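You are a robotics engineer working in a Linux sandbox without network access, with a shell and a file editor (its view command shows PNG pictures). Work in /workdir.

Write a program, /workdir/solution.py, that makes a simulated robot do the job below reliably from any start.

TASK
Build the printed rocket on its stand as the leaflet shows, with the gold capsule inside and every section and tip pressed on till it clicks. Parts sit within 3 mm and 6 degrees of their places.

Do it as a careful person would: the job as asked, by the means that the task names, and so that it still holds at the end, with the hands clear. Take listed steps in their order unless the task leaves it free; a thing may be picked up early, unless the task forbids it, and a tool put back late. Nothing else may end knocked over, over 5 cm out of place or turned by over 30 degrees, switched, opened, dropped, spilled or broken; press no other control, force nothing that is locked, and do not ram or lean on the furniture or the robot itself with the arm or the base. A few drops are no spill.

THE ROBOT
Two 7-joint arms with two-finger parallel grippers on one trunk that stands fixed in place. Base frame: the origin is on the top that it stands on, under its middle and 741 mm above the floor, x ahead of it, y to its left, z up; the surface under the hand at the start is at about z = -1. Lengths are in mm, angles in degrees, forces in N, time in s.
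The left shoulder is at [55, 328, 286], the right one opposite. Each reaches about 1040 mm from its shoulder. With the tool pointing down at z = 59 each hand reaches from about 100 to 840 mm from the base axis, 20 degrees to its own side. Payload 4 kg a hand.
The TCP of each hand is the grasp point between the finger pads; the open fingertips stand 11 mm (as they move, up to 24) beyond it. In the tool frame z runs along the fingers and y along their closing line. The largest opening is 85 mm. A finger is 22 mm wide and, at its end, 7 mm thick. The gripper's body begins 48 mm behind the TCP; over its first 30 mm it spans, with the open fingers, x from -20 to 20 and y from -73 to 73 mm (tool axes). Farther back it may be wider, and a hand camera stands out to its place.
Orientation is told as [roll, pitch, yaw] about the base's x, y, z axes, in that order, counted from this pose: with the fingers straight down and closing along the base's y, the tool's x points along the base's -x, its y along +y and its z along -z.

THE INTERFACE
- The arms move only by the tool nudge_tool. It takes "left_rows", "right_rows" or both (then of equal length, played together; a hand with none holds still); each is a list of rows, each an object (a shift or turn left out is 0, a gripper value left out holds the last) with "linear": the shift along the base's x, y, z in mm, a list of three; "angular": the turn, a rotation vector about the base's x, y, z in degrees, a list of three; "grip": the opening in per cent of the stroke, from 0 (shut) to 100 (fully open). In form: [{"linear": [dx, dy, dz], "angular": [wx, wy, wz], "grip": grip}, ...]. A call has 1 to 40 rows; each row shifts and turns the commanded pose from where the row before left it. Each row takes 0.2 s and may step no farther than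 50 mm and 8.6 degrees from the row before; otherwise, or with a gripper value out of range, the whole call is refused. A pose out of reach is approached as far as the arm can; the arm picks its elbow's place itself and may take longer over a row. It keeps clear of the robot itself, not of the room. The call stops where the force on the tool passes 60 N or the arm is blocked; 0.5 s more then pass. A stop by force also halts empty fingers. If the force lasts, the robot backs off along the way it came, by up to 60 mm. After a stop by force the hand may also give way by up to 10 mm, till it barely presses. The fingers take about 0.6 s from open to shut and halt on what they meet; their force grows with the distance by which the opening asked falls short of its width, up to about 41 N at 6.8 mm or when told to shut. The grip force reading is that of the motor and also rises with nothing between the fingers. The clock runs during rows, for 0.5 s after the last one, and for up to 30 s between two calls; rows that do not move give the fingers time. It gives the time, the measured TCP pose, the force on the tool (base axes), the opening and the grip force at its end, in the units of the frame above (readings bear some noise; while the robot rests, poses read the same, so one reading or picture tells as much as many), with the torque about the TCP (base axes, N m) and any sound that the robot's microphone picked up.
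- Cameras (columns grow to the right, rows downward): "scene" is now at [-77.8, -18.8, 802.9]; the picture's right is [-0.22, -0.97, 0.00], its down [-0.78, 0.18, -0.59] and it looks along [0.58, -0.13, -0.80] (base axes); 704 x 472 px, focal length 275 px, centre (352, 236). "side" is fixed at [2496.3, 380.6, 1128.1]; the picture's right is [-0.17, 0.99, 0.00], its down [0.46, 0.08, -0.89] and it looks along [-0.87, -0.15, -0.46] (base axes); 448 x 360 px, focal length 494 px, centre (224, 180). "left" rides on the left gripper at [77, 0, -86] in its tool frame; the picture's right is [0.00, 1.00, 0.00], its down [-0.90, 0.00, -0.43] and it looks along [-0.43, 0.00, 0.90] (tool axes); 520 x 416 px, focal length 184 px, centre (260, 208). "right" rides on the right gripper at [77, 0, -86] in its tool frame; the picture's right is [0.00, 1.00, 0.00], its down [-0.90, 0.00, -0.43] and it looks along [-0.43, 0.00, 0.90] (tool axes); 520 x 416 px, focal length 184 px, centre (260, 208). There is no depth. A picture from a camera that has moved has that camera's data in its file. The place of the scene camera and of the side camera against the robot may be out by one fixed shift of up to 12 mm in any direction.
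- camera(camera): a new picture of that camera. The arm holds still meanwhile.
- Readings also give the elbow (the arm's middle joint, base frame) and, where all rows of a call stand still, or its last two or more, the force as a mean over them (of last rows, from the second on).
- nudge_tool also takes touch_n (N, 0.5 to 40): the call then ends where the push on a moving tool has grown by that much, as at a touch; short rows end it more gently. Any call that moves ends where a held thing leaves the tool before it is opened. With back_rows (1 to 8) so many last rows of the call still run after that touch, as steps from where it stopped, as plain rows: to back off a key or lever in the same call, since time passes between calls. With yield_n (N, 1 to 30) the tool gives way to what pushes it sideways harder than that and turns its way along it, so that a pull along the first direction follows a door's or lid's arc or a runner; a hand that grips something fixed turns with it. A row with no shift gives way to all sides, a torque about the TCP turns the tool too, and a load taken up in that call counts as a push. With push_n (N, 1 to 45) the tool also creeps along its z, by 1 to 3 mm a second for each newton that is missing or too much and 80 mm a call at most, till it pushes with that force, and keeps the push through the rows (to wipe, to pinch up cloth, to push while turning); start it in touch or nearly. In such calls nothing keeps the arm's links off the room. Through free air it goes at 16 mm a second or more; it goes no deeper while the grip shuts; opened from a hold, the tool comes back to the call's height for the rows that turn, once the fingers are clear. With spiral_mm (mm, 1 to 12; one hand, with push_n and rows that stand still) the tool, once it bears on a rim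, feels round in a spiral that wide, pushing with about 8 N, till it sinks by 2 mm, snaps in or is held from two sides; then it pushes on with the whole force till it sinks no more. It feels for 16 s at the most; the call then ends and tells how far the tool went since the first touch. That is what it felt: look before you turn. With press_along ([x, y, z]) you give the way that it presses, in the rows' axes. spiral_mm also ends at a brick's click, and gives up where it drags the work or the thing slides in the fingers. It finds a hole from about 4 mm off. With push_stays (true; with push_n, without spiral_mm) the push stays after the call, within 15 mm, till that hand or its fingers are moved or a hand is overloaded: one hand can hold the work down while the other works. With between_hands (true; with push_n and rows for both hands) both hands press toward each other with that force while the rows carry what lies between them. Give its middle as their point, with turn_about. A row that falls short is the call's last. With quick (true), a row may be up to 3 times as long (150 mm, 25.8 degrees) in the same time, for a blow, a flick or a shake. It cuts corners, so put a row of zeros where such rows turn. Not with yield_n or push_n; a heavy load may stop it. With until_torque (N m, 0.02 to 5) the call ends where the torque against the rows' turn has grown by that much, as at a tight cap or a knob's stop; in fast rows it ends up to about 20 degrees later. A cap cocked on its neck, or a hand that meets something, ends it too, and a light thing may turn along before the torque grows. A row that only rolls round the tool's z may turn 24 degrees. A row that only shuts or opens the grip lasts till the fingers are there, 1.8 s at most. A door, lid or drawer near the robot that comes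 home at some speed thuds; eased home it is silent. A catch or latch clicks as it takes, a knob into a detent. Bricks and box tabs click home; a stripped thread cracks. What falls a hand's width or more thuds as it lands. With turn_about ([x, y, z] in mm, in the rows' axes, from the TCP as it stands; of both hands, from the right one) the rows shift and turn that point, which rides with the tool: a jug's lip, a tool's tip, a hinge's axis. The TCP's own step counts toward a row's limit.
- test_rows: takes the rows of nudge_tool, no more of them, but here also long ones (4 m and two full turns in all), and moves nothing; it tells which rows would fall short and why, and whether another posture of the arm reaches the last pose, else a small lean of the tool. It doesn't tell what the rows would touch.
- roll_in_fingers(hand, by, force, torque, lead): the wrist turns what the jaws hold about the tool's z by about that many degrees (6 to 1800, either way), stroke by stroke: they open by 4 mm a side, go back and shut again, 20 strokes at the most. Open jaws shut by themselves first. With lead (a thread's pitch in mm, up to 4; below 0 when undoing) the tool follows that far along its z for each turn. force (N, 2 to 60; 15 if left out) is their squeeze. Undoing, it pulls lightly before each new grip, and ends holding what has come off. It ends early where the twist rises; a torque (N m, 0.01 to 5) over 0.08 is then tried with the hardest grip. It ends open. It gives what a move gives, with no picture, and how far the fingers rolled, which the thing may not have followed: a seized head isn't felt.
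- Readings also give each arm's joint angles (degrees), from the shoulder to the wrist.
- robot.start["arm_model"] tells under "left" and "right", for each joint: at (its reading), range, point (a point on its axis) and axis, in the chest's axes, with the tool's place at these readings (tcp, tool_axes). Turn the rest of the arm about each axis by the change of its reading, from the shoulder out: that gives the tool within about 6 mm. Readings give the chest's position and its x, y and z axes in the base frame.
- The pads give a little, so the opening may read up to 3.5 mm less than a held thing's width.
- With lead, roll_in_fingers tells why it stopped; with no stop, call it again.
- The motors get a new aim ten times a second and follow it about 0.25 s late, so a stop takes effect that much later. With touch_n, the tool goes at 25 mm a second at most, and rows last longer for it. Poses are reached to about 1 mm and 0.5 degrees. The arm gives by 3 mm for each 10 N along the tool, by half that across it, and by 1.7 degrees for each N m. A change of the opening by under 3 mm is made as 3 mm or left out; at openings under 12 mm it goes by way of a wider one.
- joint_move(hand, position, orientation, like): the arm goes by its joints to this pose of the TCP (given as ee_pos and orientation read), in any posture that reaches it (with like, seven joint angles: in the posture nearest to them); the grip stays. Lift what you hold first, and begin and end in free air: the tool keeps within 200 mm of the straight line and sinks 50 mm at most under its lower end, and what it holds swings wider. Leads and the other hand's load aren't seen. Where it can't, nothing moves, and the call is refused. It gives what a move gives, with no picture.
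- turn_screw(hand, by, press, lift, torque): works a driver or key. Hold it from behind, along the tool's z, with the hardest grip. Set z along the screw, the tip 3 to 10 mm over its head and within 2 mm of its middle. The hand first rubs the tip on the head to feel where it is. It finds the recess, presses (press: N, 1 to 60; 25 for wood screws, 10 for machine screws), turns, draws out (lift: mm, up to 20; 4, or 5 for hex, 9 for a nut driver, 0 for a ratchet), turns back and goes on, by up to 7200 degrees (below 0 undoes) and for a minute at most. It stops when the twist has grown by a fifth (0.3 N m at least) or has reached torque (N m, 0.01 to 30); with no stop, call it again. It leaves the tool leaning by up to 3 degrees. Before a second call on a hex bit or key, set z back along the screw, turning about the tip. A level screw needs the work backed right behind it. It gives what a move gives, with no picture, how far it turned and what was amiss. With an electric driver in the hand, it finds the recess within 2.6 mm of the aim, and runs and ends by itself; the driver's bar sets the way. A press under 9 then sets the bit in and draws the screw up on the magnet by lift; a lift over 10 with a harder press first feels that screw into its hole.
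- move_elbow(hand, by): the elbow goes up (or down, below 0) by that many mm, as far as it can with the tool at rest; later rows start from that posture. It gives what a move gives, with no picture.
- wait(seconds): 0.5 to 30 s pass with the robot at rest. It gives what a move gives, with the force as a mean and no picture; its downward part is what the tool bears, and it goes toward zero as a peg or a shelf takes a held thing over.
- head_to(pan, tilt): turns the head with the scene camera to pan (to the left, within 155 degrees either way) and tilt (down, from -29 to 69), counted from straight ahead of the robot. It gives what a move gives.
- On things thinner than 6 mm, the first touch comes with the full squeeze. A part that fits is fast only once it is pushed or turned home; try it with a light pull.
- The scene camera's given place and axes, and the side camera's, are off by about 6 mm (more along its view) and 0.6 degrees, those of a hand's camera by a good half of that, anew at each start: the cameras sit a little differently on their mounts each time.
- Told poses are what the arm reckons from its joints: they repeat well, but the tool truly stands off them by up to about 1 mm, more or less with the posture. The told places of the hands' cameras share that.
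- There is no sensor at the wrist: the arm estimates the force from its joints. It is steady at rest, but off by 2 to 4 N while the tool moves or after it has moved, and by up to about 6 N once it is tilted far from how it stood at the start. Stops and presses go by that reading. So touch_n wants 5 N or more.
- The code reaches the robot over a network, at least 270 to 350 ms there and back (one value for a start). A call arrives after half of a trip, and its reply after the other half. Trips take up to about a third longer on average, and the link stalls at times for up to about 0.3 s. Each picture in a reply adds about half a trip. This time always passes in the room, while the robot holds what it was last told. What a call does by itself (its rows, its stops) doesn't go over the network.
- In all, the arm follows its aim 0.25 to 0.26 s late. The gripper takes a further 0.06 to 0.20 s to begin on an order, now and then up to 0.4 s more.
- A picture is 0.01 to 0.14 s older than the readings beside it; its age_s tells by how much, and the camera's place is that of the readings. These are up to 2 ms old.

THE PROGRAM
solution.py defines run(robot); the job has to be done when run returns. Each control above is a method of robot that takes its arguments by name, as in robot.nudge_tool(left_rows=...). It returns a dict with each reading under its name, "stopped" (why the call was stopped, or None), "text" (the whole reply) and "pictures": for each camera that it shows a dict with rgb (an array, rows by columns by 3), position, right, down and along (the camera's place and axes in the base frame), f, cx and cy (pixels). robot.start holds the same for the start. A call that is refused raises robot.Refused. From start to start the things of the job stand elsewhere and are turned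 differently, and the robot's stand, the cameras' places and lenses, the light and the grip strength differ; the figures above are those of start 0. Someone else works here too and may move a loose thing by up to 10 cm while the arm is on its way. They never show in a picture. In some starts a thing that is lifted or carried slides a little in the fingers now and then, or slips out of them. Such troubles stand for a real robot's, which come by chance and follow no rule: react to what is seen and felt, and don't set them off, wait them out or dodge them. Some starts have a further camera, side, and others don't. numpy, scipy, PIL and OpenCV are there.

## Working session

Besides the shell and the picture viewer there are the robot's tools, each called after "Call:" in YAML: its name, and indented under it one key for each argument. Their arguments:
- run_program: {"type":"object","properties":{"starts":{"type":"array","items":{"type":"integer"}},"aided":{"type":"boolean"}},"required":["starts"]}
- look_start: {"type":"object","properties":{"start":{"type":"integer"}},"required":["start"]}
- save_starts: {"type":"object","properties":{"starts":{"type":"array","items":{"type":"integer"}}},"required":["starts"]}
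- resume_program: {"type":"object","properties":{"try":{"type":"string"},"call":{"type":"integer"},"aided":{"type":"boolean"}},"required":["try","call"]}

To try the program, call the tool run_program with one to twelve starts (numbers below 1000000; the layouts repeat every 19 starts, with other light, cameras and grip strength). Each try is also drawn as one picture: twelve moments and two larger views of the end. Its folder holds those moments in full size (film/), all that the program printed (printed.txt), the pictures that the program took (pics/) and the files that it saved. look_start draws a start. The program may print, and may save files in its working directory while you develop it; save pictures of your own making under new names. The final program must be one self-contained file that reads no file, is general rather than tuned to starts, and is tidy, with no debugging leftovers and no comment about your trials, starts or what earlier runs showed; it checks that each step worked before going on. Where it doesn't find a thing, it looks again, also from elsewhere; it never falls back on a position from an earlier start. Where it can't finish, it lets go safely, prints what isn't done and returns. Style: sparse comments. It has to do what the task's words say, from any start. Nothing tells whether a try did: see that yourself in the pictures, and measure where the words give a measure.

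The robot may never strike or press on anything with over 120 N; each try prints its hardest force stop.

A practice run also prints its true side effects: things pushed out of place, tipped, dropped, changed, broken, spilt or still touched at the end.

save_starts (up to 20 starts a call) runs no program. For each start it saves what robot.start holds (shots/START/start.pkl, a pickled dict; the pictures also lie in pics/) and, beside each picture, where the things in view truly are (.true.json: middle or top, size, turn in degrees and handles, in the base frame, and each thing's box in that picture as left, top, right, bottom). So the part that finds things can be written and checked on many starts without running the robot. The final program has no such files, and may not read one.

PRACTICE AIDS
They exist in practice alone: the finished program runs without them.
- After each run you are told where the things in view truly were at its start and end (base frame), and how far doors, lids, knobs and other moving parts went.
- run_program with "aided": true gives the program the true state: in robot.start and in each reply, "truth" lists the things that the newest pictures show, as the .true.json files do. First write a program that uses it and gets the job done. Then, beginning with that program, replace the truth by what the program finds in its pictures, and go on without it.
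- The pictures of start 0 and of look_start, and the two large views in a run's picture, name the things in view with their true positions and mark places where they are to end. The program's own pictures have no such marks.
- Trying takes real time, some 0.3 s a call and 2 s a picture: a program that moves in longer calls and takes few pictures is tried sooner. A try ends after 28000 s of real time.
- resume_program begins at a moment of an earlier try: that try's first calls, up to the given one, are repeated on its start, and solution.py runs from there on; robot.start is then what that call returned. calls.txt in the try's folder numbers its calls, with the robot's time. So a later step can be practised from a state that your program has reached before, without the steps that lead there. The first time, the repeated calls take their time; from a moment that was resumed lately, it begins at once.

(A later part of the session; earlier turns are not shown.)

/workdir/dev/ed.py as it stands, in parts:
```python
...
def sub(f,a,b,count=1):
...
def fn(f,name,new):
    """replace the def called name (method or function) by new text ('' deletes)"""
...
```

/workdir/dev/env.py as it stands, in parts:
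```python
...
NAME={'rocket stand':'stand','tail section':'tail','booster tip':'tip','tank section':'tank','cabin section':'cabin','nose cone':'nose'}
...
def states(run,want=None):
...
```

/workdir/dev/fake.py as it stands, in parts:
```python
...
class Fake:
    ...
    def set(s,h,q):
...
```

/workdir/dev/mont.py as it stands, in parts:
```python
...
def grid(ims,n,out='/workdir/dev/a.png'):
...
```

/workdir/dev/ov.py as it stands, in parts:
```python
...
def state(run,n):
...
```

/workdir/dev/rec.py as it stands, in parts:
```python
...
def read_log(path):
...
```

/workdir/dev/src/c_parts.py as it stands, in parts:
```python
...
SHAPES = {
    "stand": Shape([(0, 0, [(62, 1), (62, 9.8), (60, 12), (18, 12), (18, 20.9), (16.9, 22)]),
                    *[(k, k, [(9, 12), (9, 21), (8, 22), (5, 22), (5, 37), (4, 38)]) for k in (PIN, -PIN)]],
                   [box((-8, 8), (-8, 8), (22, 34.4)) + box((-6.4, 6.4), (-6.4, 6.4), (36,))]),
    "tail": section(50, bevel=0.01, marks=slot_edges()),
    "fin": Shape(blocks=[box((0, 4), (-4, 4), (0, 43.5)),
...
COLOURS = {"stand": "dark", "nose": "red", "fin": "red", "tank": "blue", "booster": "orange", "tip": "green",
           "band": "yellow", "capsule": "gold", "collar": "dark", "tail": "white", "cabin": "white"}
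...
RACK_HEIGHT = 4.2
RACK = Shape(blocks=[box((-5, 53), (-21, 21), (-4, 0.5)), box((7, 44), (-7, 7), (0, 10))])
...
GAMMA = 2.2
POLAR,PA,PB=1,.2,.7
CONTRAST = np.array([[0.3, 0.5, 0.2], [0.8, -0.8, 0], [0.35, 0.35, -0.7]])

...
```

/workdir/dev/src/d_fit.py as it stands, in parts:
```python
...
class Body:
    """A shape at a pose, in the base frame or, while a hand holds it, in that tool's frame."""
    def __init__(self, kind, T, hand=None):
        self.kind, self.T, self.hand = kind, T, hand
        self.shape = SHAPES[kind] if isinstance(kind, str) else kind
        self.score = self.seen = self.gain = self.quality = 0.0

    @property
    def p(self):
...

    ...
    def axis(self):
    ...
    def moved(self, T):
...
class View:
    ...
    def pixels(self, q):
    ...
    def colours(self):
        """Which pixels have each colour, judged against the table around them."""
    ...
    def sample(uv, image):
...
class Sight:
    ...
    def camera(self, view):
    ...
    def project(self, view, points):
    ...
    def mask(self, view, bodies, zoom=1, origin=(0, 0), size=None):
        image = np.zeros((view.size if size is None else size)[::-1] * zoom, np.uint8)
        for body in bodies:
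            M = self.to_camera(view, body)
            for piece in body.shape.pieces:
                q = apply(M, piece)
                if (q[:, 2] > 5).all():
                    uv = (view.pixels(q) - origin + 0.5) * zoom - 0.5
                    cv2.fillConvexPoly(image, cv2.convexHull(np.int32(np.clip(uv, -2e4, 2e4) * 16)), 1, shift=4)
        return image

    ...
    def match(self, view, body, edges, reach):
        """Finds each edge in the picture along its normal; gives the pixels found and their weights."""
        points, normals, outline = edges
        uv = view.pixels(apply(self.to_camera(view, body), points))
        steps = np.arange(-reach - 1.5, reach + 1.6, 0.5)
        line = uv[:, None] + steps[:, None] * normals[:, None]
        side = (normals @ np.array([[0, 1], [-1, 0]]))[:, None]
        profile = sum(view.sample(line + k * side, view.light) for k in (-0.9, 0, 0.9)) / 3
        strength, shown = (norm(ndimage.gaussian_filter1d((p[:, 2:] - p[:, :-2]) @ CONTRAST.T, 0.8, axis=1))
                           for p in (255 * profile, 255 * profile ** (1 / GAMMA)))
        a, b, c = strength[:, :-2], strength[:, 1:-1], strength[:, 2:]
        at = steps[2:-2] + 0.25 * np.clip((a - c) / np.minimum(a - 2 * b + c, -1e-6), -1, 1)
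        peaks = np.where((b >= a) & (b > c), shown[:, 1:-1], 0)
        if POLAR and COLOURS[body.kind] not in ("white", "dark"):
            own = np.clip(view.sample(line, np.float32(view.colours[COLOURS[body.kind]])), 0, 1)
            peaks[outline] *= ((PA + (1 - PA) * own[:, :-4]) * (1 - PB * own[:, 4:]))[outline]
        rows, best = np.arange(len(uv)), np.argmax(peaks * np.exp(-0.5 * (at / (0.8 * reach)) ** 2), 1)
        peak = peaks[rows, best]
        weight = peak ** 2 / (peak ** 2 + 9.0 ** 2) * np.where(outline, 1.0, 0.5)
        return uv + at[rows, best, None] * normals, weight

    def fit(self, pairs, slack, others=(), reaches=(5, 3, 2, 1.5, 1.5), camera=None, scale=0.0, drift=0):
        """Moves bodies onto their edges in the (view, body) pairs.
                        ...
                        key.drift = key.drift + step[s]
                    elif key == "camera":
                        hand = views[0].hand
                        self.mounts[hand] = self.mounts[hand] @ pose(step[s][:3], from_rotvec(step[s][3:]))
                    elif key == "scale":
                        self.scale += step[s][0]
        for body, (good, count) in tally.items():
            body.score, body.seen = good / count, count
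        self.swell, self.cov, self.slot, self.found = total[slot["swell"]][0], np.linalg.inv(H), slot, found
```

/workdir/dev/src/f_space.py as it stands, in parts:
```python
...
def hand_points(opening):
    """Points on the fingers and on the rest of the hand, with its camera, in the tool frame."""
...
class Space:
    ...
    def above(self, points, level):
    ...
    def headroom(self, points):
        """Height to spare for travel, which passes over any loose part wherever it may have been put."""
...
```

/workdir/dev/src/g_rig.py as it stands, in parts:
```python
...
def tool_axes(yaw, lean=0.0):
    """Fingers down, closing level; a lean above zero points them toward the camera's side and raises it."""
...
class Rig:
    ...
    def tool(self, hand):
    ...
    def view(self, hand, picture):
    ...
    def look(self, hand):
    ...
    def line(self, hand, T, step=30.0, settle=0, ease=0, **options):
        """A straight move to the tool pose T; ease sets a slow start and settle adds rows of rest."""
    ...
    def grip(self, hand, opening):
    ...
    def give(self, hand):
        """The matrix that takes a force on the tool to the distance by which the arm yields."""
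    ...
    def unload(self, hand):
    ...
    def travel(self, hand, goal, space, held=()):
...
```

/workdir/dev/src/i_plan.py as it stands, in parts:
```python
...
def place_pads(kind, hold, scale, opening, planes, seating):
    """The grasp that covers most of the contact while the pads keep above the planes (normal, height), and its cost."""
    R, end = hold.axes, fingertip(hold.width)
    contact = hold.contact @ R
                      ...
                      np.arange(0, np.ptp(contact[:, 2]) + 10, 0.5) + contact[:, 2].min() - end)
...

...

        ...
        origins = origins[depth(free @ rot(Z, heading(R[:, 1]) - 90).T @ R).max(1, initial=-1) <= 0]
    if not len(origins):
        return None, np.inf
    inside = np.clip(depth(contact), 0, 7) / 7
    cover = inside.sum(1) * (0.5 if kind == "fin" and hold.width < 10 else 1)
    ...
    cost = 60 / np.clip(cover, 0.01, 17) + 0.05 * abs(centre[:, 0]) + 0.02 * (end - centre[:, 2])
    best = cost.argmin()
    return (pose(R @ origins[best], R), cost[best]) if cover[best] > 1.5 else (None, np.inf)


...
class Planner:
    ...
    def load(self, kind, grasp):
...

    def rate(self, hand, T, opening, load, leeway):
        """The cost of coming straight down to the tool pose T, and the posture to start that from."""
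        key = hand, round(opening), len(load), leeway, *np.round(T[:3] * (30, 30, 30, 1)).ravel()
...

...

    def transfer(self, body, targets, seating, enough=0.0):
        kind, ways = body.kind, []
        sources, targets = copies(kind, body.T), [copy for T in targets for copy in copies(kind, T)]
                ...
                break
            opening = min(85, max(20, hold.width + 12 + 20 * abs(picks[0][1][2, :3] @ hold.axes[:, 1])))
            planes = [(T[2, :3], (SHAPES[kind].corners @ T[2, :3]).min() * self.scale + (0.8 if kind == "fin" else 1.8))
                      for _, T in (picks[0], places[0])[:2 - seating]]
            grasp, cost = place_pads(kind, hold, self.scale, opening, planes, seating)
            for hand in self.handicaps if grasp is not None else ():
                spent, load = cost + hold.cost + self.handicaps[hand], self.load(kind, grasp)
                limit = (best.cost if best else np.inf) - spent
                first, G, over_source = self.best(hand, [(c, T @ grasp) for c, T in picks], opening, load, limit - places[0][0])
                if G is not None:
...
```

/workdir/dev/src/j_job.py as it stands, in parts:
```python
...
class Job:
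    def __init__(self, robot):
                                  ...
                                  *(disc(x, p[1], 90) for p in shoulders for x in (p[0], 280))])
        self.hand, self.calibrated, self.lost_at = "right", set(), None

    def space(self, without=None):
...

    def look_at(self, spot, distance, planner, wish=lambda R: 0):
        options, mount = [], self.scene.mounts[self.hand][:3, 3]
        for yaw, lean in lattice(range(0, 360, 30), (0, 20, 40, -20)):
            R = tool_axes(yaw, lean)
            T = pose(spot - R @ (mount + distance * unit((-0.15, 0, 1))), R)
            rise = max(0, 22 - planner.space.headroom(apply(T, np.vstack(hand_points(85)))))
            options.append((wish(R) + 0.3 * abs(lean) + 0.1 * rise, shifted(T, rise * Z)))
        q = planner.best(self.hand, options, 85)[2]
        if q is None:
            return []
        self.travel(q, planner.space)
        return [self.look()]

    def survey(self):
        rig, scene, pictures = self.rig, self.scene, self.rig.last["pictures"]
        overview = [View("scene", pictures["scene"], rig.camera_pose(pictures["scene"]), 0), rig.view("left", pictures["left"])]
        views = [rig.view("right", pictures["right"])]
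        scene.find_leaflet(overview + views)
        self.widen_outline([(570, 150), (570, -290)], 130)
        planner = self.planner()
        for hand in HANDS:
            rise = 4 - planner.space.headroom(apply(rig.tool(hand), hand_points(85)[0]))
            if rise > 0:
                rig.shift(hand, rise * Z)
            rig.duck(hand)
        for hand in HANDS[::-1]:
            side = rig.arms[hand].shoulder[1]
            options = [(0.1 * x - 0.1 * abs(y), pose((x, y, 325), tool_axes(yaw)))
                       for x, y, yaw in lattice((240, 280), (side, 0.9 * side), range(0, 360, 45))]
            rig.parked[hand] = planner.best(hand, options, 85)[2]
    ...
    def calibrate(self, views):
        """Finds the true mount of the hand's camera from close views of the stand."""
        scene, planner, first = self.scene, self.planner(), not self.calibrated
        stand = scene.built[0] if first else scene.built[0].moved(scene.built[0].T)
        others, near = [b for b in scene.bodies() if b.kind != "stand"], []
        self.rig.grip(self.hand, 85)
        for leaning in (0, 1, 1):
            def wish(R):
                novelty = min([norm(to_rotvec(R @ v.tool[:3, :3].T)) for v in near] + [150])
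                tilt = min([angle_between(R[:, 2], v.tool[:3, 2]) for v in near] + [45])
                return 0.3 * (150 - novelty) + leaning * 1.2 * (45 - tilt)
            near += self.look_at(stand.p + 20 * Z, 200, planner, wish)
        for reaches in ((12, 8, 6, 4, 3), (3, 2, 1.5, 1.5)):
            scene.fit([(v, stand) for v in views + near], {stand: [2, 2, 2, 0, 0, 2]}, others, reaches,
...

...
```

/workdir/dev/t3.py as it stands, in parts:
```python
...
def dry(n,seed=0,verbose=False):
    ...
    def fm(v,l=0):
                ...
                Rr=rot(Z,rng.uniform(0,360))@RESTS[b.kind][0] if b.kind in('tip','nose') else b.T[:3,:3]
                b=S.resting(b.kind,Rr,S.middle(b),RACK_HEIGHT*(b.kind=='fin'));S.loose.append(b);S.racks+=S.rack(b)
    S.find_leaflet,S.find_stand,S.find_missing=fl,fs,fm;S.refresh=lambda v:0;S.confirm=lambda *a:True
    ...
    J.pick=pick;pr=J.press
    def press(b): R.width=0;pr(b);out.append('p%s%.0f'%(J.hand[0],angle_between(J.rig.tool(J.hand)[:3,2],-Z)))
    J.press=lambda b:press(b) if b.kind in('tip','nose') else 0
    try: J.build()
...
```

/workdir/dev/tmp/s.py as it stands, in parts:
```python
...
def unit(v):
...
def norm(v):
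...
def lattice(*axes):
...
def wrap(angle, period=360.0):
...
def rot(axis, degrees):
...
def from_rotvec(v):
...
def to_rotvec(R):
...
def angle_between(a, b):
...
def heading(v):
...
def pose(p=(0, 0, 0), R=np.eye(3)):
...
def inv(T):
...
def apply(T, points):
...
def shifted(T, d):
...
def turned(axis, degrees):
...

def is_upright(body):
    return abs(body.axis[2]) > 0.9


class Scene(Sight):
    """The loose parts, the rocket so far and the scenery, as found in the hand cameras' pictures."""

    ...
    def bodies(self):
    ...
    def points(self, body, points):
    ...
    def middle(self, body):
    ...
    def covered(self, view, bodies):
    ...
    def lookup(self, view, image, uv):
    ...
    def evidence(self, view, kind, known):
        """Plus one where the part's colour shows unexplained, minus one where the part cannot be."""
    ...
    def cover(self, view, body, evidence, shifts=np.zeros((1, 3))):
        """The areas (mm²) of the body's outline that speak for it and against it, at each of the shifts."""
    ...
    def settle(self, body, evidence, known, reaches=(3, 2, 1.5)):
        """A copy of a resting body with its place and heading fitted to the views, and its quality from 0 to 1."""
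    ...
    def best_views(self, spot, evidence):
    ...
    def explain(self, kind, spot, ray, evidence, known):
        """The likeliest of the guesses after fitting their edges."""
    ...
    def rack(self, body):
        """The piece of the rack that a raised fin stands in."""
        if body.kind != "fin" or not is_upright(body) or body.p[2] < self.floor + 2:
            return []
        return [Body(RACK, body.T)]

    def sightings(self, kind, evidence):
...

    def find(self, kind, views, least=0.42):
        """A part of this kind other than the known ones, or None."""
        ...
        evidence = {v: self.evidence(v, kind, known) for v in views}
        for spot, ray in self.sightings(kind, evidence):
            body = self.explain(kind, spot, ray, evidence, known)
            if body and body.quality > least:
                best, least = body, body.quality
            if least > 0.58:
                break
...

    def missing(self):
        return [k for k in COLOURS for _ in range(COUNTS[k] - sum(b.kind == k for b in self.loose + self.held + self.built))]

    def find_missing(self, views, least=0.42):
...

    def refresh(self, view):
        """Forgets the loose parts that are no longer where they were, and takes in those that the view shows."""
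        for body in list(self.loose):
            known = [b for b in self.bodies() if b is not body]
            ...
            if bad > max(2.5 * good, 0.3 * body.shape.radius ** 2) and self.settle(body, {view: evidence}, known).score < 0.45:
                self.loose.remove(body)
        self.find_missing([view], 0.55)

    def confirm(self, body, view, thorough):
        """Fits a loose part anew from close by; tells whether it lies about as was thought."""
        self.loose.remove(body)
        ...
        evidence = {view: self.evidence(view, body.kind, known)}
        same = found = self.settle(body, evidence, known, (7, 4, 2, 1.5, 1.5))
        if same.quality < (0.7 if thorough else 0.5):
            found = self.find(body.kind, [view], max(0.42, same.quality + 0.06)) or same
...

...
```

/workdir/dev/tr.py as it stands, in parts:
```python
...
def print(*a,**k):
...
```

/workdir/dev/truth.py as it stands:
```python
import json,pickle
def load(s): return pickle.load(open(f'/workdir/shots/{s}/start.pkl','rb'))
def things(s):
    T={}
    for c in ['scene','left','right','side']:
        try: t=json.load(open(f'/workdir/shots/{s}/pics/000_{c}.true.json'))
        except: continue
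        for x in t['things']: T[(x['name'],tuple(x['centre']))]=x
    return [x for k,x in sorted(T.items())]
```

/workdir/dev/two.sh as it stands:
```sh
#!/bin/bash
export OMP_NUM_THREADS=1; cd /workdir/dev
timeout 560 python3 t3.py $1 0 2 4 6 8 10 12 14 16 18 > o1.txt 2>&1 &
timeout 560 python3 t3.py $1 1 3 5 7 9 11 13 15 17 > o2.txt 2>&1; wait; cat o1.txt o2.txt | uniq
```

```bash
cd /workdir/dev; export OMP_NUM_THREADS=1; cat > t4.py <<'E'
exec(open('env.py').read())
import sys
def tb(x,s):
    k=NAME.get(x['name'],x['name']);R=rot(Z,x['yaw']);return Body(k,pose(np.array(x['centre'])-R@SHAPES[k].middle*s,R))
cases=[]
for run in sys.argv[1:]:
    for n,S,v in states(run,lambda e:not e[4]['held']):
        t=v.truth;t=t['things'] if isinstance(t,dict) else t
        F=[tb(x,S.scale) for x in t if x['name']=='fin' and x['tilt']<3 and x['foot_top_z'][0]<8]
        for T in F:
            T.T[2,3]=S.floor+RACK_HEIGHT*S.scale*(T.p[2]>S.floor+2)
        for T in F:
            d=T.T[:3,:3].T@(S.camera(v)[:3,3]-S.middle(T));known=[x for x in S.bodies() if x.kind!='fin' and x.kind is not RACK]+[f for f in F if f is not T]+[r for f in F for r in S.rack(f)]
            f=T.moved(T.T);S.fit([(v,f)],{f:[1,1,0,0,0,1]},known,(2,))
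            if norm(d)<280 and f.seen>40: cases.append((S,v,T,known,int(np.degrees(np.arcsin(abs(unit(d)[1])))//8*8)))
print(len(cases))
for POLAR,PA,PB in((0,0,0),(1,.2,.7),(1,.4,.5)):
    rng=np.random.default_rng(0);E={}
    for S,v,T,known,a in cases:
        ev={v:S.evidence(v,T.kind,known)}
        for i in range(3):
            m=pose(S.middle(T));b=T.moved(shifted(m@turned(Z,rng.uniform(-6,6))@inv(m)@T.T,rng.uniform(-4,4,3)*(1,1,0)))
            f=S.settle(b,ev,known,(7,4,2,1.5,1.5));E.setdefault(a,[]).append((*(T.T[:3,:3].T@(S.middle(f)-S.middle(T)))[:2],wrap(heading(f.T[:3,0])-heading(T.T[:3,0])),f.score))
    print(POLAR,PA,PB)
    for k,e in sorted(E.items()): e=np.array(e);print('  ',k,len(e),'med',np.median(e,0),'mad',np.median(abs(e),0),'bad',(abs(e[:,:3])>(1.8,1.5,2)).sum(0))
E
python3 t4.py 021_start3 021_start0 > o1.txt & python3 t4.py 021_start1 021_start5; wait; cat o1.txt
```

```text
65
0 0 0
   0 66 med [-0.5  0.4 -0.1  0.8] mad [0.8 0.5 0.5 0.8] bad [13 23 23]
   8 54 med [ 0.4  0.2 -0.4  0.8] mad [0.5 0.3 0.7 0.8] bad [ 5 11 13]
   16 30 med [-0.2 -0.7 -0.3  0.7] mad [0.7 0.8 0.4 0.7] bad [3 1 5]
   24 24 med [-0.7  0.8 -0.1  0.7] mad [0.8 1.2 0.8 0.7] bad [ 3 11  7]
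   32 12 med [-0.7 -0.1 -0.9  0.6] mad [0.7 0.6 0.9 0.6] bad [2 2 5]
   40 3 med [ 0.8  1.5 -0.1  0.8] mad [0.8 1.5 0.1 0.8] bad [1 1 1]
   48 6 med [-0.   0.4 -0.3  0.7] mad [1.1 1.9 0.3 0.7] bad [0 5 1]
1 0.2 0.7
   0 66 med [-0.6  0.1 -0.3  0.7] mad [0.8 0.3 0.3 0.7] bad [13  4  8]
   8 54 med [ 0.4  0.1 -0.2  0.7] mad [0.5 0.3 0.4 0.7] bad [2 8 7]
   16 30 med [-0.1 -0.8 -0.2  0.7] mad [0.6 0.8 0.3 0.7] bad [1 2 3]
   24 24 med [-0.7  0.8 -0.1  0.5] mad [0.7 1.  0.8 0.5] bad [ 4  9 10]
   32 12 med [-0.8  0.  -0.8  0.5] mad [0.9 0.7 0.8 0.5] bad [4 3 5]
   40 3 med [ 0.8  1.5 -0.1  0.7] mad [0.8 1.5 0.1 0.7] bad [1 1 1]
   48 6 med [ 0.   1.1 -0.3  0.6] mad [1.1 1.9 0.3 0.6] bad [0 4 2]
1 0.4 0.5
   0 66 med [-0.6  0.2 -0.3  0.8] mad [0.8 0.3 0.3 0.8] bad [12  4  8]
   8 54 med [ 0.4  0.1 -0.2  0.7] mad [0.5 0.3 0.5 0.7] bad [3 6 6]
   16 30 med [-0.1 -0.8 -0.2  0.7] mad [0.6 0.8 0.3 0.7] bad [1 2 4]
   24 24 med [-0.7  0.7 -0.2  0.6] mad [0.7 0.9 0.8 0.6] bad [3 9 8]
   32 12 med [-0.7  0.  -0.9  0.6] mad [0.8 0.8 0.9 0.6] bad [3 2 5]
   40 3 med [ 0.8  1.5 -0.1  0.8] mad [0.8 1.5 0.1 0.8] bad [1 1 1]
   48 6 med [-0.   0.5 -0.3  0.7] mad [1.2 1.9 0.3 0.7] bad [0 5 1]
58
0 0 0
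   0 78 med [ 0.1 -0.   0.2  0.8] mad [0.4 0.3 0.7 0.8] bad [11 21 24]
   8 42 med [ 0.2 -0.1  0.2  0.7] mad [0.4 0.3 0.5 0.7] bad [11 12 11]
   16 24 med [ 0.3 -0.2  0.1  0.5] mad [0.4 1.3 0.8 0.5] bad [ 0 11  9]
   24 21 med [-0.1 -0.6  0.3  0.7] mad [0.3 0.8 0.7 0.7] bad [4 8 7]
   32 9 med [ 0.5 -1.1  0.3  0.5] mad [0.6 2.1 0.8 0.5] bad [0 5 4]
1 0.2 0.7
   0 78 med [ 0.1 -0.   0.2  0.8] mad [0.4 0.2 0.3 0.8] bad [9 4 5]
   8 42 med [ 0.4 -0.1  0.2  0.7] mad [0.4 0.3 0.2 0.7] bad [4 0 3]
   16 24 med [ 0.3 -0.3  0.1  0.7] mad [0.3 0.4 0.2 0.7] bad [0 5 6]
   24 21 med [-0.1 -0.6  0.4  0.7] mad [0.3 0.8 0.4 0.7] bad [2 3 3]
   32 9 med [ 0.5 -0.3  0.5  0.7] mad [0.5 0.8 0.5 0.7] bad [0 2 1]
1 0.4 0.5
   0 78 med [ 0.1 -0.   0.2  0.8] mad [0.4 0.2 0.3 0.8] bad [9 5 6]
   8 42 med [ 0.4 -0.1  0.2  0.8] mad [0.4 0.3 0.2 0.8] bad [4 2 3]
   16 24 med [ 0.3 -0.3  0.1  0.7] mad [0.3 0.4 0.2 0.7] bad [0 6 6]
   24 21 med [-0.1 -0.6  0.4  0.7] mad [0.3 0.8 0.4 0.7] bad [3 3 3]
   32 9 med [ 0.5 -0.3  0.5  0.7] mad [0.5 0.5 0.5 0.7] bad [0 2 1]
```

```bash
cd /workdir/dev; export OMP_NUM_THREADS=1; python3 - <<'E'
s=open('t4.py').read()
s=s.replace("f=S.settle(b,ev,known,(7,4,2,1.5,1.5));","f=multi(S,b,ev,known);").replace("for i in range(3):","for i in range(2):").replace("((0,0,0),(1,.2,.7),(1,.4,.5))","((0,0,0),(1,.4,.5))")
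s=s.replace("cases=[]","""cases=[]
def multi(S,b,ev,known):
    f=S.settle(b,ev,known,(7,4,2,1.5,1.5))
    for _ in range(3):
        m=pose(f.shape.middle*S.scale)
        g=max((S.settle(f.moved(f.T@m@pose((x,y,0),rot(Z,a))@inv(m)),ev,known) for x,y,a in np.vstack([np.diag([3,2.5,5]),-np.diag([3,2.5,5])])),key=lambda b:b.quality)
        if g.quality<f.quality+.01: break
        f=g
    return f""",1)
open('t4.py','w').write(s)
E
time python3 t4.py 021_start3 021_start0 > o1.txt & python3 t4.py 021_start1 021_start5; wait; cat o1.txt
```

```text
65
0 0 0
   0 44 med [-0.   0.1 -0.3  0.8] mad [0.7 0.3 0.3 0.8] bad [1 4 4]
   8 36 med [ 0.3  0.1 -0.5  0.8] mad [0.6 0.3 0.6 0.8] bad [2 2 2]
   16 20 med [-0.1 -0.7 -0.3  0.8] mad [0.7 0.7 0.3 0.8] bad [0 0 0]
   24 16 med [ 0.3  0.2 -0.6  0.8] mad [0.7 0.7 0.6 0.8] bad [1 3 1]
   32 8 med [-0.2  0.6 -0.1  0.7] mad [0.8 1.3 0.1 0.7] bad [0 4 0]
   40 2 med [ 0.8  1.5 -0.1  0.8] mad [0.8 1.5 0.1 0.8] bad [0 2 0]
   48 4 med [-0.   0.1 -0.3  0.7] mad [1.1 1.9 0.3 0.7] bad [0 4 0]
1 0.4 0.5
   0 44 med [ 0.   0.1 -0.3  0.8] mad [0.7 0.3 0.3 0.8] bad [0 2 3]
   8 36 med [ 0.4  0.1 -0.5  0.8] mad [0.5 0.3 0.5 0.8] bad [1 1 1]
   16 20 med [-0.1 -0.7 -0.3  0.7] mad [0.7 0.7 0.3 0.7] bad [0 0 0]
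   24 16 med [-0.1  0.3 -0.6  0.7] mad [0.7 0.7 0.6 0.7] bad [2 4 2]
   32 8 med [-0.2  0.7 -0.1  0.7] mad [0.8 1.3 0.1 0.7] bad [0 4 0]
   40 2 med [ 0.8  1.5 -0.1  0.8] mad [0.8 1.5 0.1 0.8] bad [0 2 0]
   48 4 med [-0.   0.1 -0.3  0.7] mad [1.1 1.9 0.3 0.7] bad [0 4 0]
58
0 0 0
   0 52 med [ 0.2 -0.   0.3  0.8] mad [0.4 0.3 0.4 0.8] bad [3 4 4]
   8 28 med [ 0.4 -0.1  0.2  0.8] mad [0.4 0.3 0.2 0.8] bad [2 1 0]
   16 16 med [ 0.4 -0.4  0.   0.8] mad [0.4 0.4 0.1 0.8] bad [0 0 0]
   24 14 med [ 0.3 -0.5  0.4  0.8] mad [0.3 0.6 0.4 0.8] bad [0 0 1]
   32 6 med [ 0.5 -0.5  0.4  0.7] mad [0.5 0.5 0.4 0.7] bad [0 0 0]
1 0.4 0.5
   0 52 med [ 0.2 -0.   0.3  0.8] mad [0.4 0.2 0.3 0.8] bad [0 0 0]
   8 28 med [ 0.4 -0.2  0.2  0.8] mad [0.4 0.3 0.2 0.8] bad [1 1 1]
   16 16 med [ 0.5 -0.4  0.   0.8] mad [0.5 0.4 0.1 0.8] bad [0 0 0]
   24 14 med [ 0.2 -0.6  0.4  0.7] mad [0.3 0.6 0.4 0.7] bad [0 0 0]
   32 6 med [ 0.5 -0.4  0.3  0.7] mad [0.5 0.4 0.3 0.7] bad [0 0 0]
real	0m50.872s
user	0m47.723s
sys	0m0.156s
```

```bash
cd /workdir; ls runs/021_start5 runs/021_start5/film | head -40; ls runs/021_start5/pics | wc -l; du -sh runs; df -h . | tail -1; cat runs/021_start5/printed.txt | head; tail -3 runs/021_start5/calls.txt | cut -c1-200; cat dev/dbg.py
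```

```text
runs/021_start5:
calls.txt
film
film.png
log.pkl
pics
printed.txt
solution.py
states.pkl
trace.txt

runs/021_start5/film:
00_0s.png
01_28s.png
02_93s.png
03_121s.png
04_152s.png
05_190s.png
06_272s.png
07_341s.png
08_423s.png
09_524s.png
10_720s.png
11_823s.png
228
780M	runs
/dev/vda        252G  2.4G   79G   3% /
442 819.6 s nudge_tool
443 821.8 s nudge_tool
444 823.1 s nudge_tool
def why(rig,hand,q,space,load):
    arm,other=rig.arms[hand],HANDS[hand=='right'];line=spine(arm,q);skin=(line[:,:17,None]+52*rig.SPOKES).reshape(len(q),-1,3)
    own=np.concatenate([line[:,:5],np.broadcast_to(np.linspace(arm.shoulder*(1,1,0),arm.shoulder,5),(len(q),5,3))],1)
    P,_,R=arm.chain(q);h=P[:,7:]+load@np.swapaxes(R,1,2)
    return {k:int(v.min()) for k,v in dict(armabove=space.above(skin,3)-8,armin=space.within(skin),other=norm(line[:,:,None]-spine(rig.arms[other],rig.joints(other))).min((1,2))-160,own=norm(line[:,15:,None]-own[:,None]).min((1,2))-135,head=space.headroom(h),handin=space.within(h),margin=arm.margin(q)).items() if v.min()<0}
_route=Rig.route
def route(s,hand,goal,space,load):
    try: return _route(s,hand,goal,space,load)
    except Failed:
        s.nfail=getattr(s,'nfail',0)+1
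        if s.nfail<2: print('route failed',s.joints(hand),goal,why(s,hand,np.linspace(s.joints(hand),goal,12),space,load),'ends',why(s,hand,np.array([s.joints(hand),goal]),space,load))
        raise
Rig.route=route
```

```bash
cd /workdir/dev; export OMP_NUM_THREADS=1; python3 - <<'E'
exec(open('env.py').read())
for run in ('021_start0','021_start1','021_start3','021_start5'):
    prev=None
    for e in read_log(f'../runs/{run}/states.pkl'):
        c=collections.Counter(b[0] for g in e[4].values() for b in g)
        if prev and prev-c: print(run,e[0],dict(prev-c))
        prev=c
E
```

```text
021_start0 50 {'tip': 1}
021_start0 343 {'tip': 1}
021_start1 70 {'nose': 1, 'tank': 1}
021_start1 295 {'cabin': 1}
021_start3 31 {'fin': 1}
021_start3 51 {'booster': 1, 'capsule': 1}
021_start3 70 {'cabin': 1}
021_start5 29 {'tail': 1}
021_start5 58 {'band': 1}
021_start5 78 {'nose': 1}
```

```bash
cd /workdir/dev; export OMP_NUM_THREADS=1; python3 - <<'E'
__name__='x'
exec(open('ov.py').read())
ims=[]
for run,n in (('021_start0',50),('021_start1',70),('021_start1',295),('021_start3',51),('021_start3',70),('021_start5',58)):
    L=read_log(f'../runs/{run}/states.pkl');p=[e for e in L if e[0]<n][-1]
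    S,v=state(run,n);old=[Body(*b) for b in p[4]['loose']];gone=[b for b in old if sum(x.kind==b.kind for x in S.loose)<sum(x.kind==b.kind for x in old)]
    im=v.rgb.copy()
    for m,c in ((S.mask(v,gone),(0,255,0)),(np.uint8(S.covered(v,[])),(0,255,255))):
        cv2.drawContours(im,cv2.findContours(m,0,1)[0],-1,c,1)
    ims.append(cv2.resize(im,None,fx=.82,fy=.82,interpolation=cv2.INTER_AREA))
grid(ims,3)
E
```

```text
(no output)
```

View /workdir/dev/a.png

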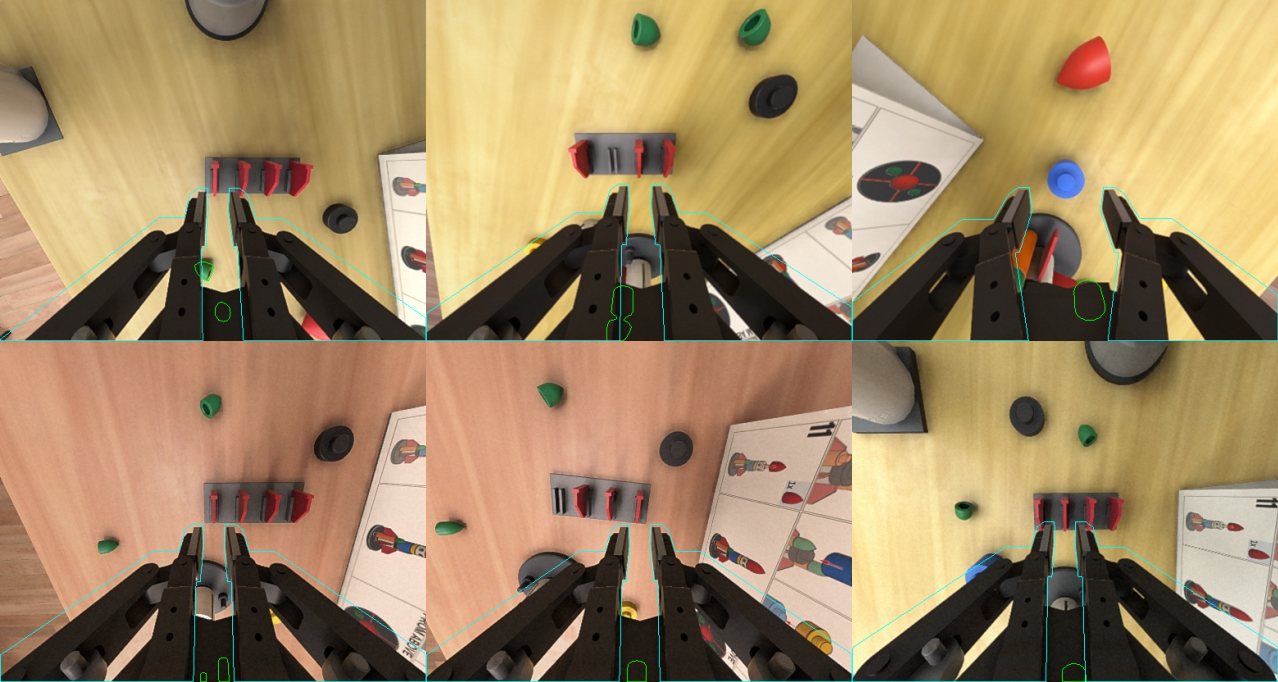

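```bash
cd /workdir/dev; cp -r src src_021; export OMP_NUM_THREADS=1; python3 - <<'E'
from ed import *
sub('c_parts','POLAR,PA,PB=1,.2,.7\n','')
sub('d_fit','''        if POLAR and COLOURS[body.kind] not in ("white", "dark"):
            own = np.clip(view.sample(line, np.float32(view.colours[COLOURS[body.kind]])), 0, 1)
            peaks[outline] *= ((PA + (1 - PA) * own[:, :-4]) * (1 - PB * own[:, 4:]))[outline]
''','''        if COLOURS[body.kind] not in ("white", "dark"):
            own = np.minimum(view.sample(line, np.float32(view.colours[COLOURS[body.kind]])), 1)
            peaks[outline] *= np.minimum((0.5 + 0.75 * own[:, :-4]) * (1 - 0.5 * own[:, 4:]), 1)[outline]
''')
sub('d_fit','''                if (q[:, 2] > 5).all():
                    uv = (view.pixels(q) - origin + 0.5) * zoom - 0.5
''','''                ahead, behind = q[q[:, 2] > 10, None], q[q[:, 2] <= 10]
                if len(ahead):
                    cuts = ahead + (behind - ahead) * (ahead[..., 2:] - 10) / (ahead - behind)[..., 2:]
                    uv = (view.pixels(np.hstack([ahead, cuts]).reshape(-1, 3)) - origin + 0.5) * zoom - 0.5
''')
sub('d_fit','''        self.swell, self.cov, self.slot, self.found = total[slot["swell"]][0], np.linalg.inv(H), slot, found
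''','')
sub('d_fit','''        self.score = self.seen = self.gain = self.quality = 0.0
''','''        self.score = self.seen = self.gain = self.quality = 0.0
        self.sure = False
''')
fn('h_scene','settle','''
    def settle(self, body, evidence, known, reaches=(3, 2, 1.5), free=False):
        """A copy of a body fitted to the views, with its quality from 0 to 1; unless free, it keeps its height and tilt."""
        body, views = body.moved(body.T), self.best_views(self.middle(body), evidence)
        slack = [4, 4, 6, 12, 12, 12] if free else [4, 4, 0.2, 0, 0, 12 * has_heading(body)]
        self.fit([(v, body) for v in views[:3]], {body: slack}, known + ([] if free else self.rack(body)), reaches)
        good, bad = sum((self.cover(v, body, evidence[v])[:, 0] for v in views), np.zeros(2))
        body.gain, body.quality = good - 0.5 * bad, body.score * min(1, 1.3 * good / (good + bad + 40), body.seen / 25)
        return body

    def polish(self, body, evidence, known, free=False):
        """Fits again from nearby poses, for as long as that gives a better match."""
        steps = np.diag([3, 2.5, 4, 12, 12, 12] if free else [3, 2.5, 0, 0, 0, 5 * has_heading(body)])
        for _ in range(4):
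            pivot = pose(self.middle(body), rot(Z, heading(body.T[:3, 0])))
            nearby = [pivot @ pose(s[:3], from_rotvec(s[3:])) @ inv(pivot) @ body.T for s in (*steps, *-steps) if s.any()]
            best = max((self.settle(body.moved(T), evidence, known, free=free) for T in nearby), key=lambda b: b.quality)
            if best.quality < body.quality + 0.015:
                break
            body = best
        return body
''')
sub('h_scene','''class Scene(Sight):''','''def has_heading(body):
    return body.kind in ("stand", "tail", "fin") or abs(body.axis[2]) < 0.99


class Scene(Sight):''')
sub('h_scene','''def is_upright(body):
    return abs(body.axis[2]) > 0.9


''','')
sub('h_scene','''        if body.kind != "fin" or not is_upright(body) or body.p[2] < self.floor + 2:
            return []
        return [Body(RACK, body.T)]''','''        raised = body.kind == "fin" and body.axis[2] > 0.98 and 2 < body.p[2] - self.floor < 8
        return [Body(RACK, body.T)] if raised else []''')
sub('h_scene','''            body = self.explain(kind, spot, ray, evidence, known)
            if body and body.quality > least:''','''            body = self.explain(kind, spot, ray, evidence, known)
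            if body and kind == "fin":
                body = self.polish(body, evidence, known)
            if body and body.quality > least:''')
sub('h_scene','''        same = found = self.settle(body, evidence, known, (7, 4, 2, 1.5, 1.5))
''','''        fits = [self.settle(body, evidence, known, reaches) for reaches in ((3, 2, 1.5, 1.5), (7, 4, 2, 1.5, 1.5))]
        same = found = self.polish(max(fits, key=lambda b: b.quality), evidence, known)
''')
sub('h_scene','''    def missing(self):''','''    def examine(self, kind, spot, views):
        """A part near spot that may lie on something or lean on it, from close views of several sides, or None."""
        known, plain = self.bodies(), self.find(kind, views, 0.35, spot)
        evidence = {v: self.evidence(v, kind, known) for v in views}
        places = lattice(range(-90, 91, 4), range(-90, 91, 4), range(2, 220, 4)) + (*spot[:2], self.floor)
        votes = sum(np.sqrt(self.lookup(v, cv2.GaussianBlur(np.float32(e > 0), (0, 0), 0.3 * SHAPES[kind].radius),
                                        self.project(v, places))) for v, e in evidence.items())
        guesses, shifts = [], lattice(*[(-6, -3, 0, 3, 6)] * 3)
        if len(views) > 1 and (not plain or plain.quality < 0.62):
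            for R in Rotation.random(500 if kind == "fin" else 100, 0).as_matrix():
                body = Body(kind, pose(places[votes.argmax()] - R @ SHAPES[kind].middle * self.scale, R))
                good, bad = sum(self.cover(v, body, evidence[v], shifts) for v in views)
                body.T, body.gain = shifted(body.T, shifts[np.argmax(good - bad)]), max(good - bad)
                guesses.append(body)
        guesses = sorted(guesses, key=lambda b: -b.gain)[:16] + [plain] * (plain is not None and len(views) > 1)
        if not guesses:
            return plain
        askew = max((self.settle(b, evidence, known, (7, 4, 3, 2, 1.5), True) for b in guesses), key=lambda b: b.quality)
        askew = self.polish(askew, evidence, known, True)
        sunk = self.points(askew, askew.shape.corners)[:, 2].min() < self.floor - 2
        return plain if sunk or askew.quality < max(0.42, plain.quality + 0.07 if plain else 0) else askew

    def missing(self):''')
sub('h_scene','''    def find(self, kind, views, least=0.42):''','''    def find(self, kind, views, least=0.42, near=None):''')
sub('h_scene','''        for spot, ray in self.sightings(kind, evidence):
            body = self.explain(kind, spot, ray, evidence, known)
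''','''        for spot, ray in self.sightings(kind, evidence):
            if near is not None and norm((spot - near)[:2]) > 120:
                continue
            body = self.explain(kind, spot, ray, evidence, known)
''')
E
grep -n "is_upright" src/*.py; python3 t.py 2>&1 | cut -c1-260
```

```text
0 [478.  175.   -0.7] sta 0.59 nos 0.84 fin 0.60 fin 0.64 fin 0.70 fin 0.65 tan 0.79 boo 0.84 boo 0.85 tip 0.85 tip 0.84 ban 0.76 cap 0.72 col 0.69 tai 0.75 cab 0.68 t 6.2 13.5
2 [616.  150.   -7.3] sta 0.67 nos 0.84 fin 0.62 fin 0.72 fin 0.56 fin 0.56 tan 0.78 boo 0.86 boo 0.84 tip 0.67 tip 0.74 ban 0.69 cap 0.72 col 0.65 tai 0.71 cab 0.73 t 6.5 17.5
3 [431.  138.   -8.9] sta 0.60 nos 0.69 fin 0.58 fin 0.62 fin 0.55 fin 0.55 tan 0.79 boo 0.83 boo 0.84 tip 0.63 tip 0.61 ban 0.74 cap 0.54 col 0.55 tai 0.68 cab 0.71 t 6.2 20.6
4 [525.  272.   -0.7] sta 0.57 nos 0.83 fin 0.61 fin 0.64 fin 0.63 fin 0.48 tan 0.76 boo 0.73 boo 0.84 tip 0.65 tip 0.66 ban 0.72 cap 0.60 col 0.56 tai 0.69 cab 0.70 t 9.2 17.4
5 [406.  109.   -7.5] sta 0.63 nos 0.86 fin 0.62 fin 0.64 fin 0.59 fin 0.60 tan 0.75 boo 0.79 boo 0.84 tip 0.70 tip 0.64 ban 0.65 cap 0.59 col 0.63 tai 0.73 cab 0.70 t 6.3 17.3
6 [578.  166.   -2.7] sta 0.51 nos 0.66 fin 0.60 fin 0.60 fin 0.56 fin 0.47 tan 0.68 boo 0.73 boo 0.76 tip 0.65 tip 0.58 ban 0.65 cap 0.62 col 0.63 tai 0.64 cab 0.65 t 13.2 25.6
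8 [528.  194.   -2.6] sta 0.63 nos 0.90 fin 0.58 fin 0.64 fin 0.59 fin 0.58 tan 0.78 boo 0.85 boo 0.86 tip 0.60 tip 0.73 ban 0.69 cap 0.74 col 0.79 tai 0.69 cab 0.73 t 6.1 18.9
```

```bash
cd /workdir/dev; export OMP_NUM_THREADS=1; python3 - <<'E'
from ed import *
fn('g_rig','push','''
    def push(self, hand, most, unloaded, depth=np.inf):
        """Pushes straight down, harder and harder, till it clicks or has sunk by depth; gives how far it sank."""
        goal = self.tool(hand)
        for force in [*np.linspace(0, most, int(most / 6.5) + 2)[1:], most]:
            now, aim = self.tool(hand), self.aims[hand]
            shift = 0.7 * (goal - now)[:3, 3] * (1, 1, 0) - self.give(hand) @ (force * Z + unloaded - self.force(hand))
            if self.snapped or (goal - now)[2, 3] > depth:
                break
            if self.line(hand, pose(aim[:3, 3] + shift, (goal @ inv(now) @ aim)[:3, :3]), 3, settle=3):
                break
        self.unload(hand)
        return (goal - self.tool(hand))[2, 3]
''')
sub('h_scene','''    def refresh(self, view):
        """Forgets the loose parts that are no longer where they were, and takes in those that the view shows."""
''','''    def forget_moved(self, view):
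''')
sub('h_scene','''                self.loose.remove(body)
        self.find_missing([view], 0.55)''','''                self.loose.remove(body)

    def refresh(self, view):
        self.forget_moved(view)
        self.find_missing([view], 0.55)''')
sub('h_scene','def examine(self, kind, spot, views):','def examine(self, kind, spot, views, hints):')
sub('h_scene','''        guesses = sorted(guesses, key=lambda b: -b.gain)[:16] + [plain] * (plain is not None and len(views) > 1)
        if not guesses:
            return plain
''','''        guesses = sorted(guesses, key=lambda b: -b.gain)[:16] + [Body(kind, T) for T in hints] + [plain] * bool(plain)
''')
sub('h_scene','''        if len(views) > 1 and (not plain or plain.quality < 0.62):''','''        if not plain or plain.quality < 0.62:''')
sub('h_scene','''self.find(kind, views, 0.35, spot)
''','''self.find(kind, views, 0.35, spot)
        if len(views) < 2:
            return plain
''')
# planner
sub('i_plan','''    """The grasp that covers most of the contact while the pads keep above the planes (normal, height), and its cost."""''',
'''    """Grasps that keep the pads above the planes (normal, height), with their costs; most contact first."""''')
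sub('i_plan','''    if not len(origins):
        return None, np.inf
''','')
sub('i_plan','''    best = cost.argmin()
    return (pose(R @ origins[best], R), cost[best]) if cover[best] > 1.5 else (None, np.inf)''','''    left = cover > 1.5
    while left.any():
        best = np.where(left, cost, np.inf).argmin()
        yield pose(R @ origins[best], R), cost[best]
        left &= norm(origins - origins[best]) > 3.5''')
sub('i_plan','def transfer(self, body, targets, seating, enough=0.0):\n','''def transfer(self, body, targets, seating, enough=0.0, leeway=0):
        """The best transfer, or the first that costs less than enough; leeway lets the fingers into tight places."""
''')
sub('i_plan','hold.width + 12 + 20 *','hold.width + 12 - 6 * leeway + 20 *')
sub('i_plan','''            grasp, cost = place_pads(kind, hold, self.scale, opening, planes, seating)
            for hand in self.handicaps if grasp is not None else ():
''','''            grasps = itertools.islice(place_pads(kind, hold, self.scale, opening, planes, seating), 1 + 14 * leeway)
            for (grasp, cost), hand in itertools.product(grasps, self.handicaps):
''')
sub('i_plan','''opening, load, limit - places[0][0])''','''opening, load,
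                                                  limit - places[0][0], leeway)''')
# job
sub('j_job','''        self.hand, self.calibrated, self.lost_at = "right", set(), None
''','''        self.hand, self.calibrated, self.unclicked, self.located = "right", set(), [], True
        self.lost_at = self.grasped = self.table = None
''')
fn('j_job','look_at','''
    def look_at(self, spot, distance, planner, wish=lambda R: 0):
        options, mount, space = [], self.scene.mounts[self.hand][:3, 3], planner.space
        for yaw, lean in lattice(range(0, 360, 30), (0, 20, 40, -20)):
            R = tool_axes(yaw, lean)
            T = pose(spot - R @ (mount + distance * unit((-0.15, 0, 1))), R)
            rise = max(0, 22 - space.headroom(apply(T, np.vstack(hand_points(85)))))
            hidden = space.above(np.linspace(spot, apply(T, mount) + rise * Z, 40)[4:], 0) < 0
            options.append((wish(R) + 0.3 * abs(lean) + 0.1 * rise + 40 * hidden, shifted(T, rise * Z)))
        q = planner.best(self.hand, options, 85)[2]
        if q is None:
            return []
        self.travel(q, space)
        return [self.look()]

    def look_round(self, spot):
        """Close views of a spot from different sides."""
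        planner, views = self.planner(), []

        def sameness(R):
            turn = min([norm(to_rotvec(R @ v.tool[:3, :3].T)) for v in views] + [150])
            tilt = min([angle_between(R[:, 2], v.tool[:3, 2]) for v in views] + [45])
            return 0.3 * (150 - turn) + 1.2 * (45 - tilt)

        self.rig.grip(self.hand, 85)
        for _ in range(3):
            views += self.look_at(spot, 200, planner, sameness) or self.look_at(spot, 330, planner, sameness)
        return views
''')
sub('j_job','''        scene, planner, first = self.scene, self.planner(), not self.calibrated
''','''        scene, first = self.scene, not self.calibrated
''')
sub('j_job','''        others, near = [b for b in scene.bodies() if b.kind != "stand"], []
        self.rig.grip(self.hand, 85)
        for leaning in (0, 1, 1):
            def wish(R):
                novelty = min([norm(to_rotvec(R @ v.tool[:3, :3].T)) for v in near] + [150])
                tilt = min([angle_between(R[:, 2], v.tool[:3, 2]) for v in near] + [45])
                return 0.3 * (150 - novelty) + leaning * 1.2 * (45 - tilt)
            near += self.look_at(stand.p + 20 * Z, 200, planner, wish)
''','''        others, near = [b for b in scene.bodies() if b.kind != "stand"], self.look_round(stand.p + 20 * Z)
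''')
E
python3 - <<'E'
import re
p='/workdir/dev/t3.py';s=open(p).read()
s=s.replace("S.loose.append(b);S.racks","b.sure=True;S.loose.append(b);S.racks").replace("def press(b): R.width=0;pr(b);","def press(b,*a): R.width=0;pr(b,*a);").replace("J.press=lambda b:press(b) if b.kind in('tip','nose') else 0","""def push(*a,**k): J.rig.snapped=a[1]>30;return 2
    J.rig.push=push
    def pr2(b,*a):
        if b.kind in('tip','nose'): press(b,*a)
        J.rig.snapped=True
    J.press=pr2
    def insp(kind,spot,body=None): body.sure=True;return True
    J.inspect=insp""")
open(p,'w').write(s)
E
./two.sh 0 | cut -c1-330
```

```text
0 fin:30/30(78) finL8/8(94) finL8/7(83) colL0/0(38) tanL8/7(27) banL23/22(62) cabL38/37(90) capL23/22(56) nosL35/60(141) 17 clock 669 cpu 27
route failed [-117.8  -44.3 -135.   112.6   74.9  -45.3  -65.1] [-145.9  -32.1 -153.2  136.   -52.2   61.8  -27.1] {'armabove': -88, 'head': -233} ends {}
nose: no free way for the left arm
2 boo:45/45(85) nosL42/52(166) nosL42/52(140) 19 clock 672 cpu 21
booster: the booster is out of reach
4 finL8/8(85) finL8/8(50) colL0/0(33) booL8/8(38) FAILED the booster could not be put on 7 clock 300 cpu 23
6 tip:61/55(194) 16 clock 540 cpu 14
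8  16 clock 522 cpu 14
10 fin:45/45(131) finL8/8(80) finL8/8(44) finL8/8(56) colL23/22(53) booL8/8(25) booL15/15(40) tipL61/55(187) 15 clock 557 cpu 16
12 nosL32/60(136) 16 clock 627 cpu 18
14 tipL20/14(117) tipL59/55(170) 17 clock 656 cpu 22
route failed [  62.3   63.8   16.4   68.     2.1  107.4 -161.1] [  81.6   57.1  -35.8   95.3   93.3   87.1 -144.3] {'other': -20} ends {}
fin: no free way for the left arm
16 finL60/60(221) finL60/60(178) finL45/45(103) FAILED the fin could not be put on 17 clock 509 cpu 199
18  16 clock 533 cpu 15
1 boo:45/45(97) tipL56/60(222) nos:35/60(133) 17 clock 642 cpu 20
3 boo:37/38(96) nos:43/60(193) 15 clock 528 cpu 13
5  16 clock 549 cpu 16
7 tip:59/55(210) 16 clock 545 cpu 15
9 tip:56/60(207) 16 clock 557 cpu 16
route failed [-112.3  -25.2  -80.7  103.4  154.9  -81.7   36.4] [-76.7 -30.1 -38.9 116.4 -18.4  87.9 132.4] {'armin': -108, 'handin': -225} ends {'handin': -10}
11 FAILED no free way for the left arm 0 clock 3 cpu 1
13 tan:45/45(79) cab:38/37(78) 16 clock 542 cpu 15
15 fin:38/37(94) finL15/15(95) finL8/8(76) tipL24/21(107) tipL56/60(203) 16 clock 643 cpu 20
17  16 clock 546 cpu 15
```

```bash
cd /workdir/dev; export OMP_NUM_THREADS=1; python3 - <<'E'
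exec(open('env.py').read())
ims=[]
for n in (4,11,16):
    st=load(n);print(n,list(st['pictures']),st['left_ee_pos'],st['left_elbow'],st['right_ee_pos'])
    a=st['pictures']['scene']['rgb'][60:440,90:640]
    b=[load(m)['pictures']['side']['rgb'] for m in (n,n+19) if 'side' in load(m)['pictures']]
    ims+=[np.ascontiguousarray(a),cv2.resize(b[0] if b else st['pictures']['left']['rgb'],(550,380))]
    print([(t['name'][:6],t['centre'][:2]) for t in things(n)])
grid(ims,2)
E
```

```text
4 ['scene', 'right', 'left', 'side'] [364.0, 257.7, 390.3] [71.9, 145.1, 663.8] [507.3, -194.3, 239.8]
[('band', [792.0, 73.0]), ('booste', [728.0, 69.0]), ('booste', [808.0, 295.0]), ('booste', [458.0, 58.0]), ('booste', [460.0, -112.0]), ('cabin ', [726.0, -35.0]), ('capsul', [577.0, -74.0]), ('collar', [403.0, 176.0]), ('fin', [279.0, -20.0]), ('fin', [287.0, -57.0]), ('fin', [296.0, -94.0]), ('fin', [304.0, -131.0]), ('nose c', [746.0, 141.0]), ('rocket', [613.0, 149.0]), ('tail s', [454.0, -46.0]), ('tank s', [488.0, 194.0])]
11 ['scene', 'right', 'left', 'side'] [373.6, 335.2, 244.4] [144.0, 144.0, 654.0] [532.5, -397.1, 239.3]
[('band', [700.0, -100.0]), ('booste', [765.0, -143.0]), ('booste', [837.0, -145.0]), ('booste', [129.0, 21.0]), ('booste', [375.0, 80.0]), ('cabin ', [581.0, -199.0]), ('capsul', [757.0, -287.0]), ('collar', [338.0, -265.0]), ('fin', [295.0, -66.0]), ('fin', [301.0, -26.0]), ('fin', [306.0, 13.0]), ('fin', [312.0, 52.0]), ('nose c', [746.0, 11.0]), ('rocket', [582.0, -20.0]), ('tail s', [217.0, -191.0]), ('tank s', [496.0, -191.0])]
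16 ['scene', 'right', 'left', 'side'] [445.8, 114.1, 313.2] [217.2, 323.0, 675.9] [431.6, -331.2, 321.6]
[('band', [341.0, -396.0]), ('booste', [331.0, -499.0]), ('booste', [451.0, -357.0]), ('booste', [385.0, -63.0]), ('booste', [433.0, 131.0]), ('cabin ', [434.0, -178.0]), ('capsul', [235.0, -56.0]), ('collar', [375.0, 198.0]), ('fin', [226.0, 55.0]), ('fin', [263.0, 71.0]), ('fin', [300.0, 88.0]), ('fin', [338.0, 104.0]), ('nose c', [151.0, -380.0]), ('rocket', [252.0, -253.0]), ('tail s', [319.0, -43.0]), ('tank s', [383.0, -282.0])]
```

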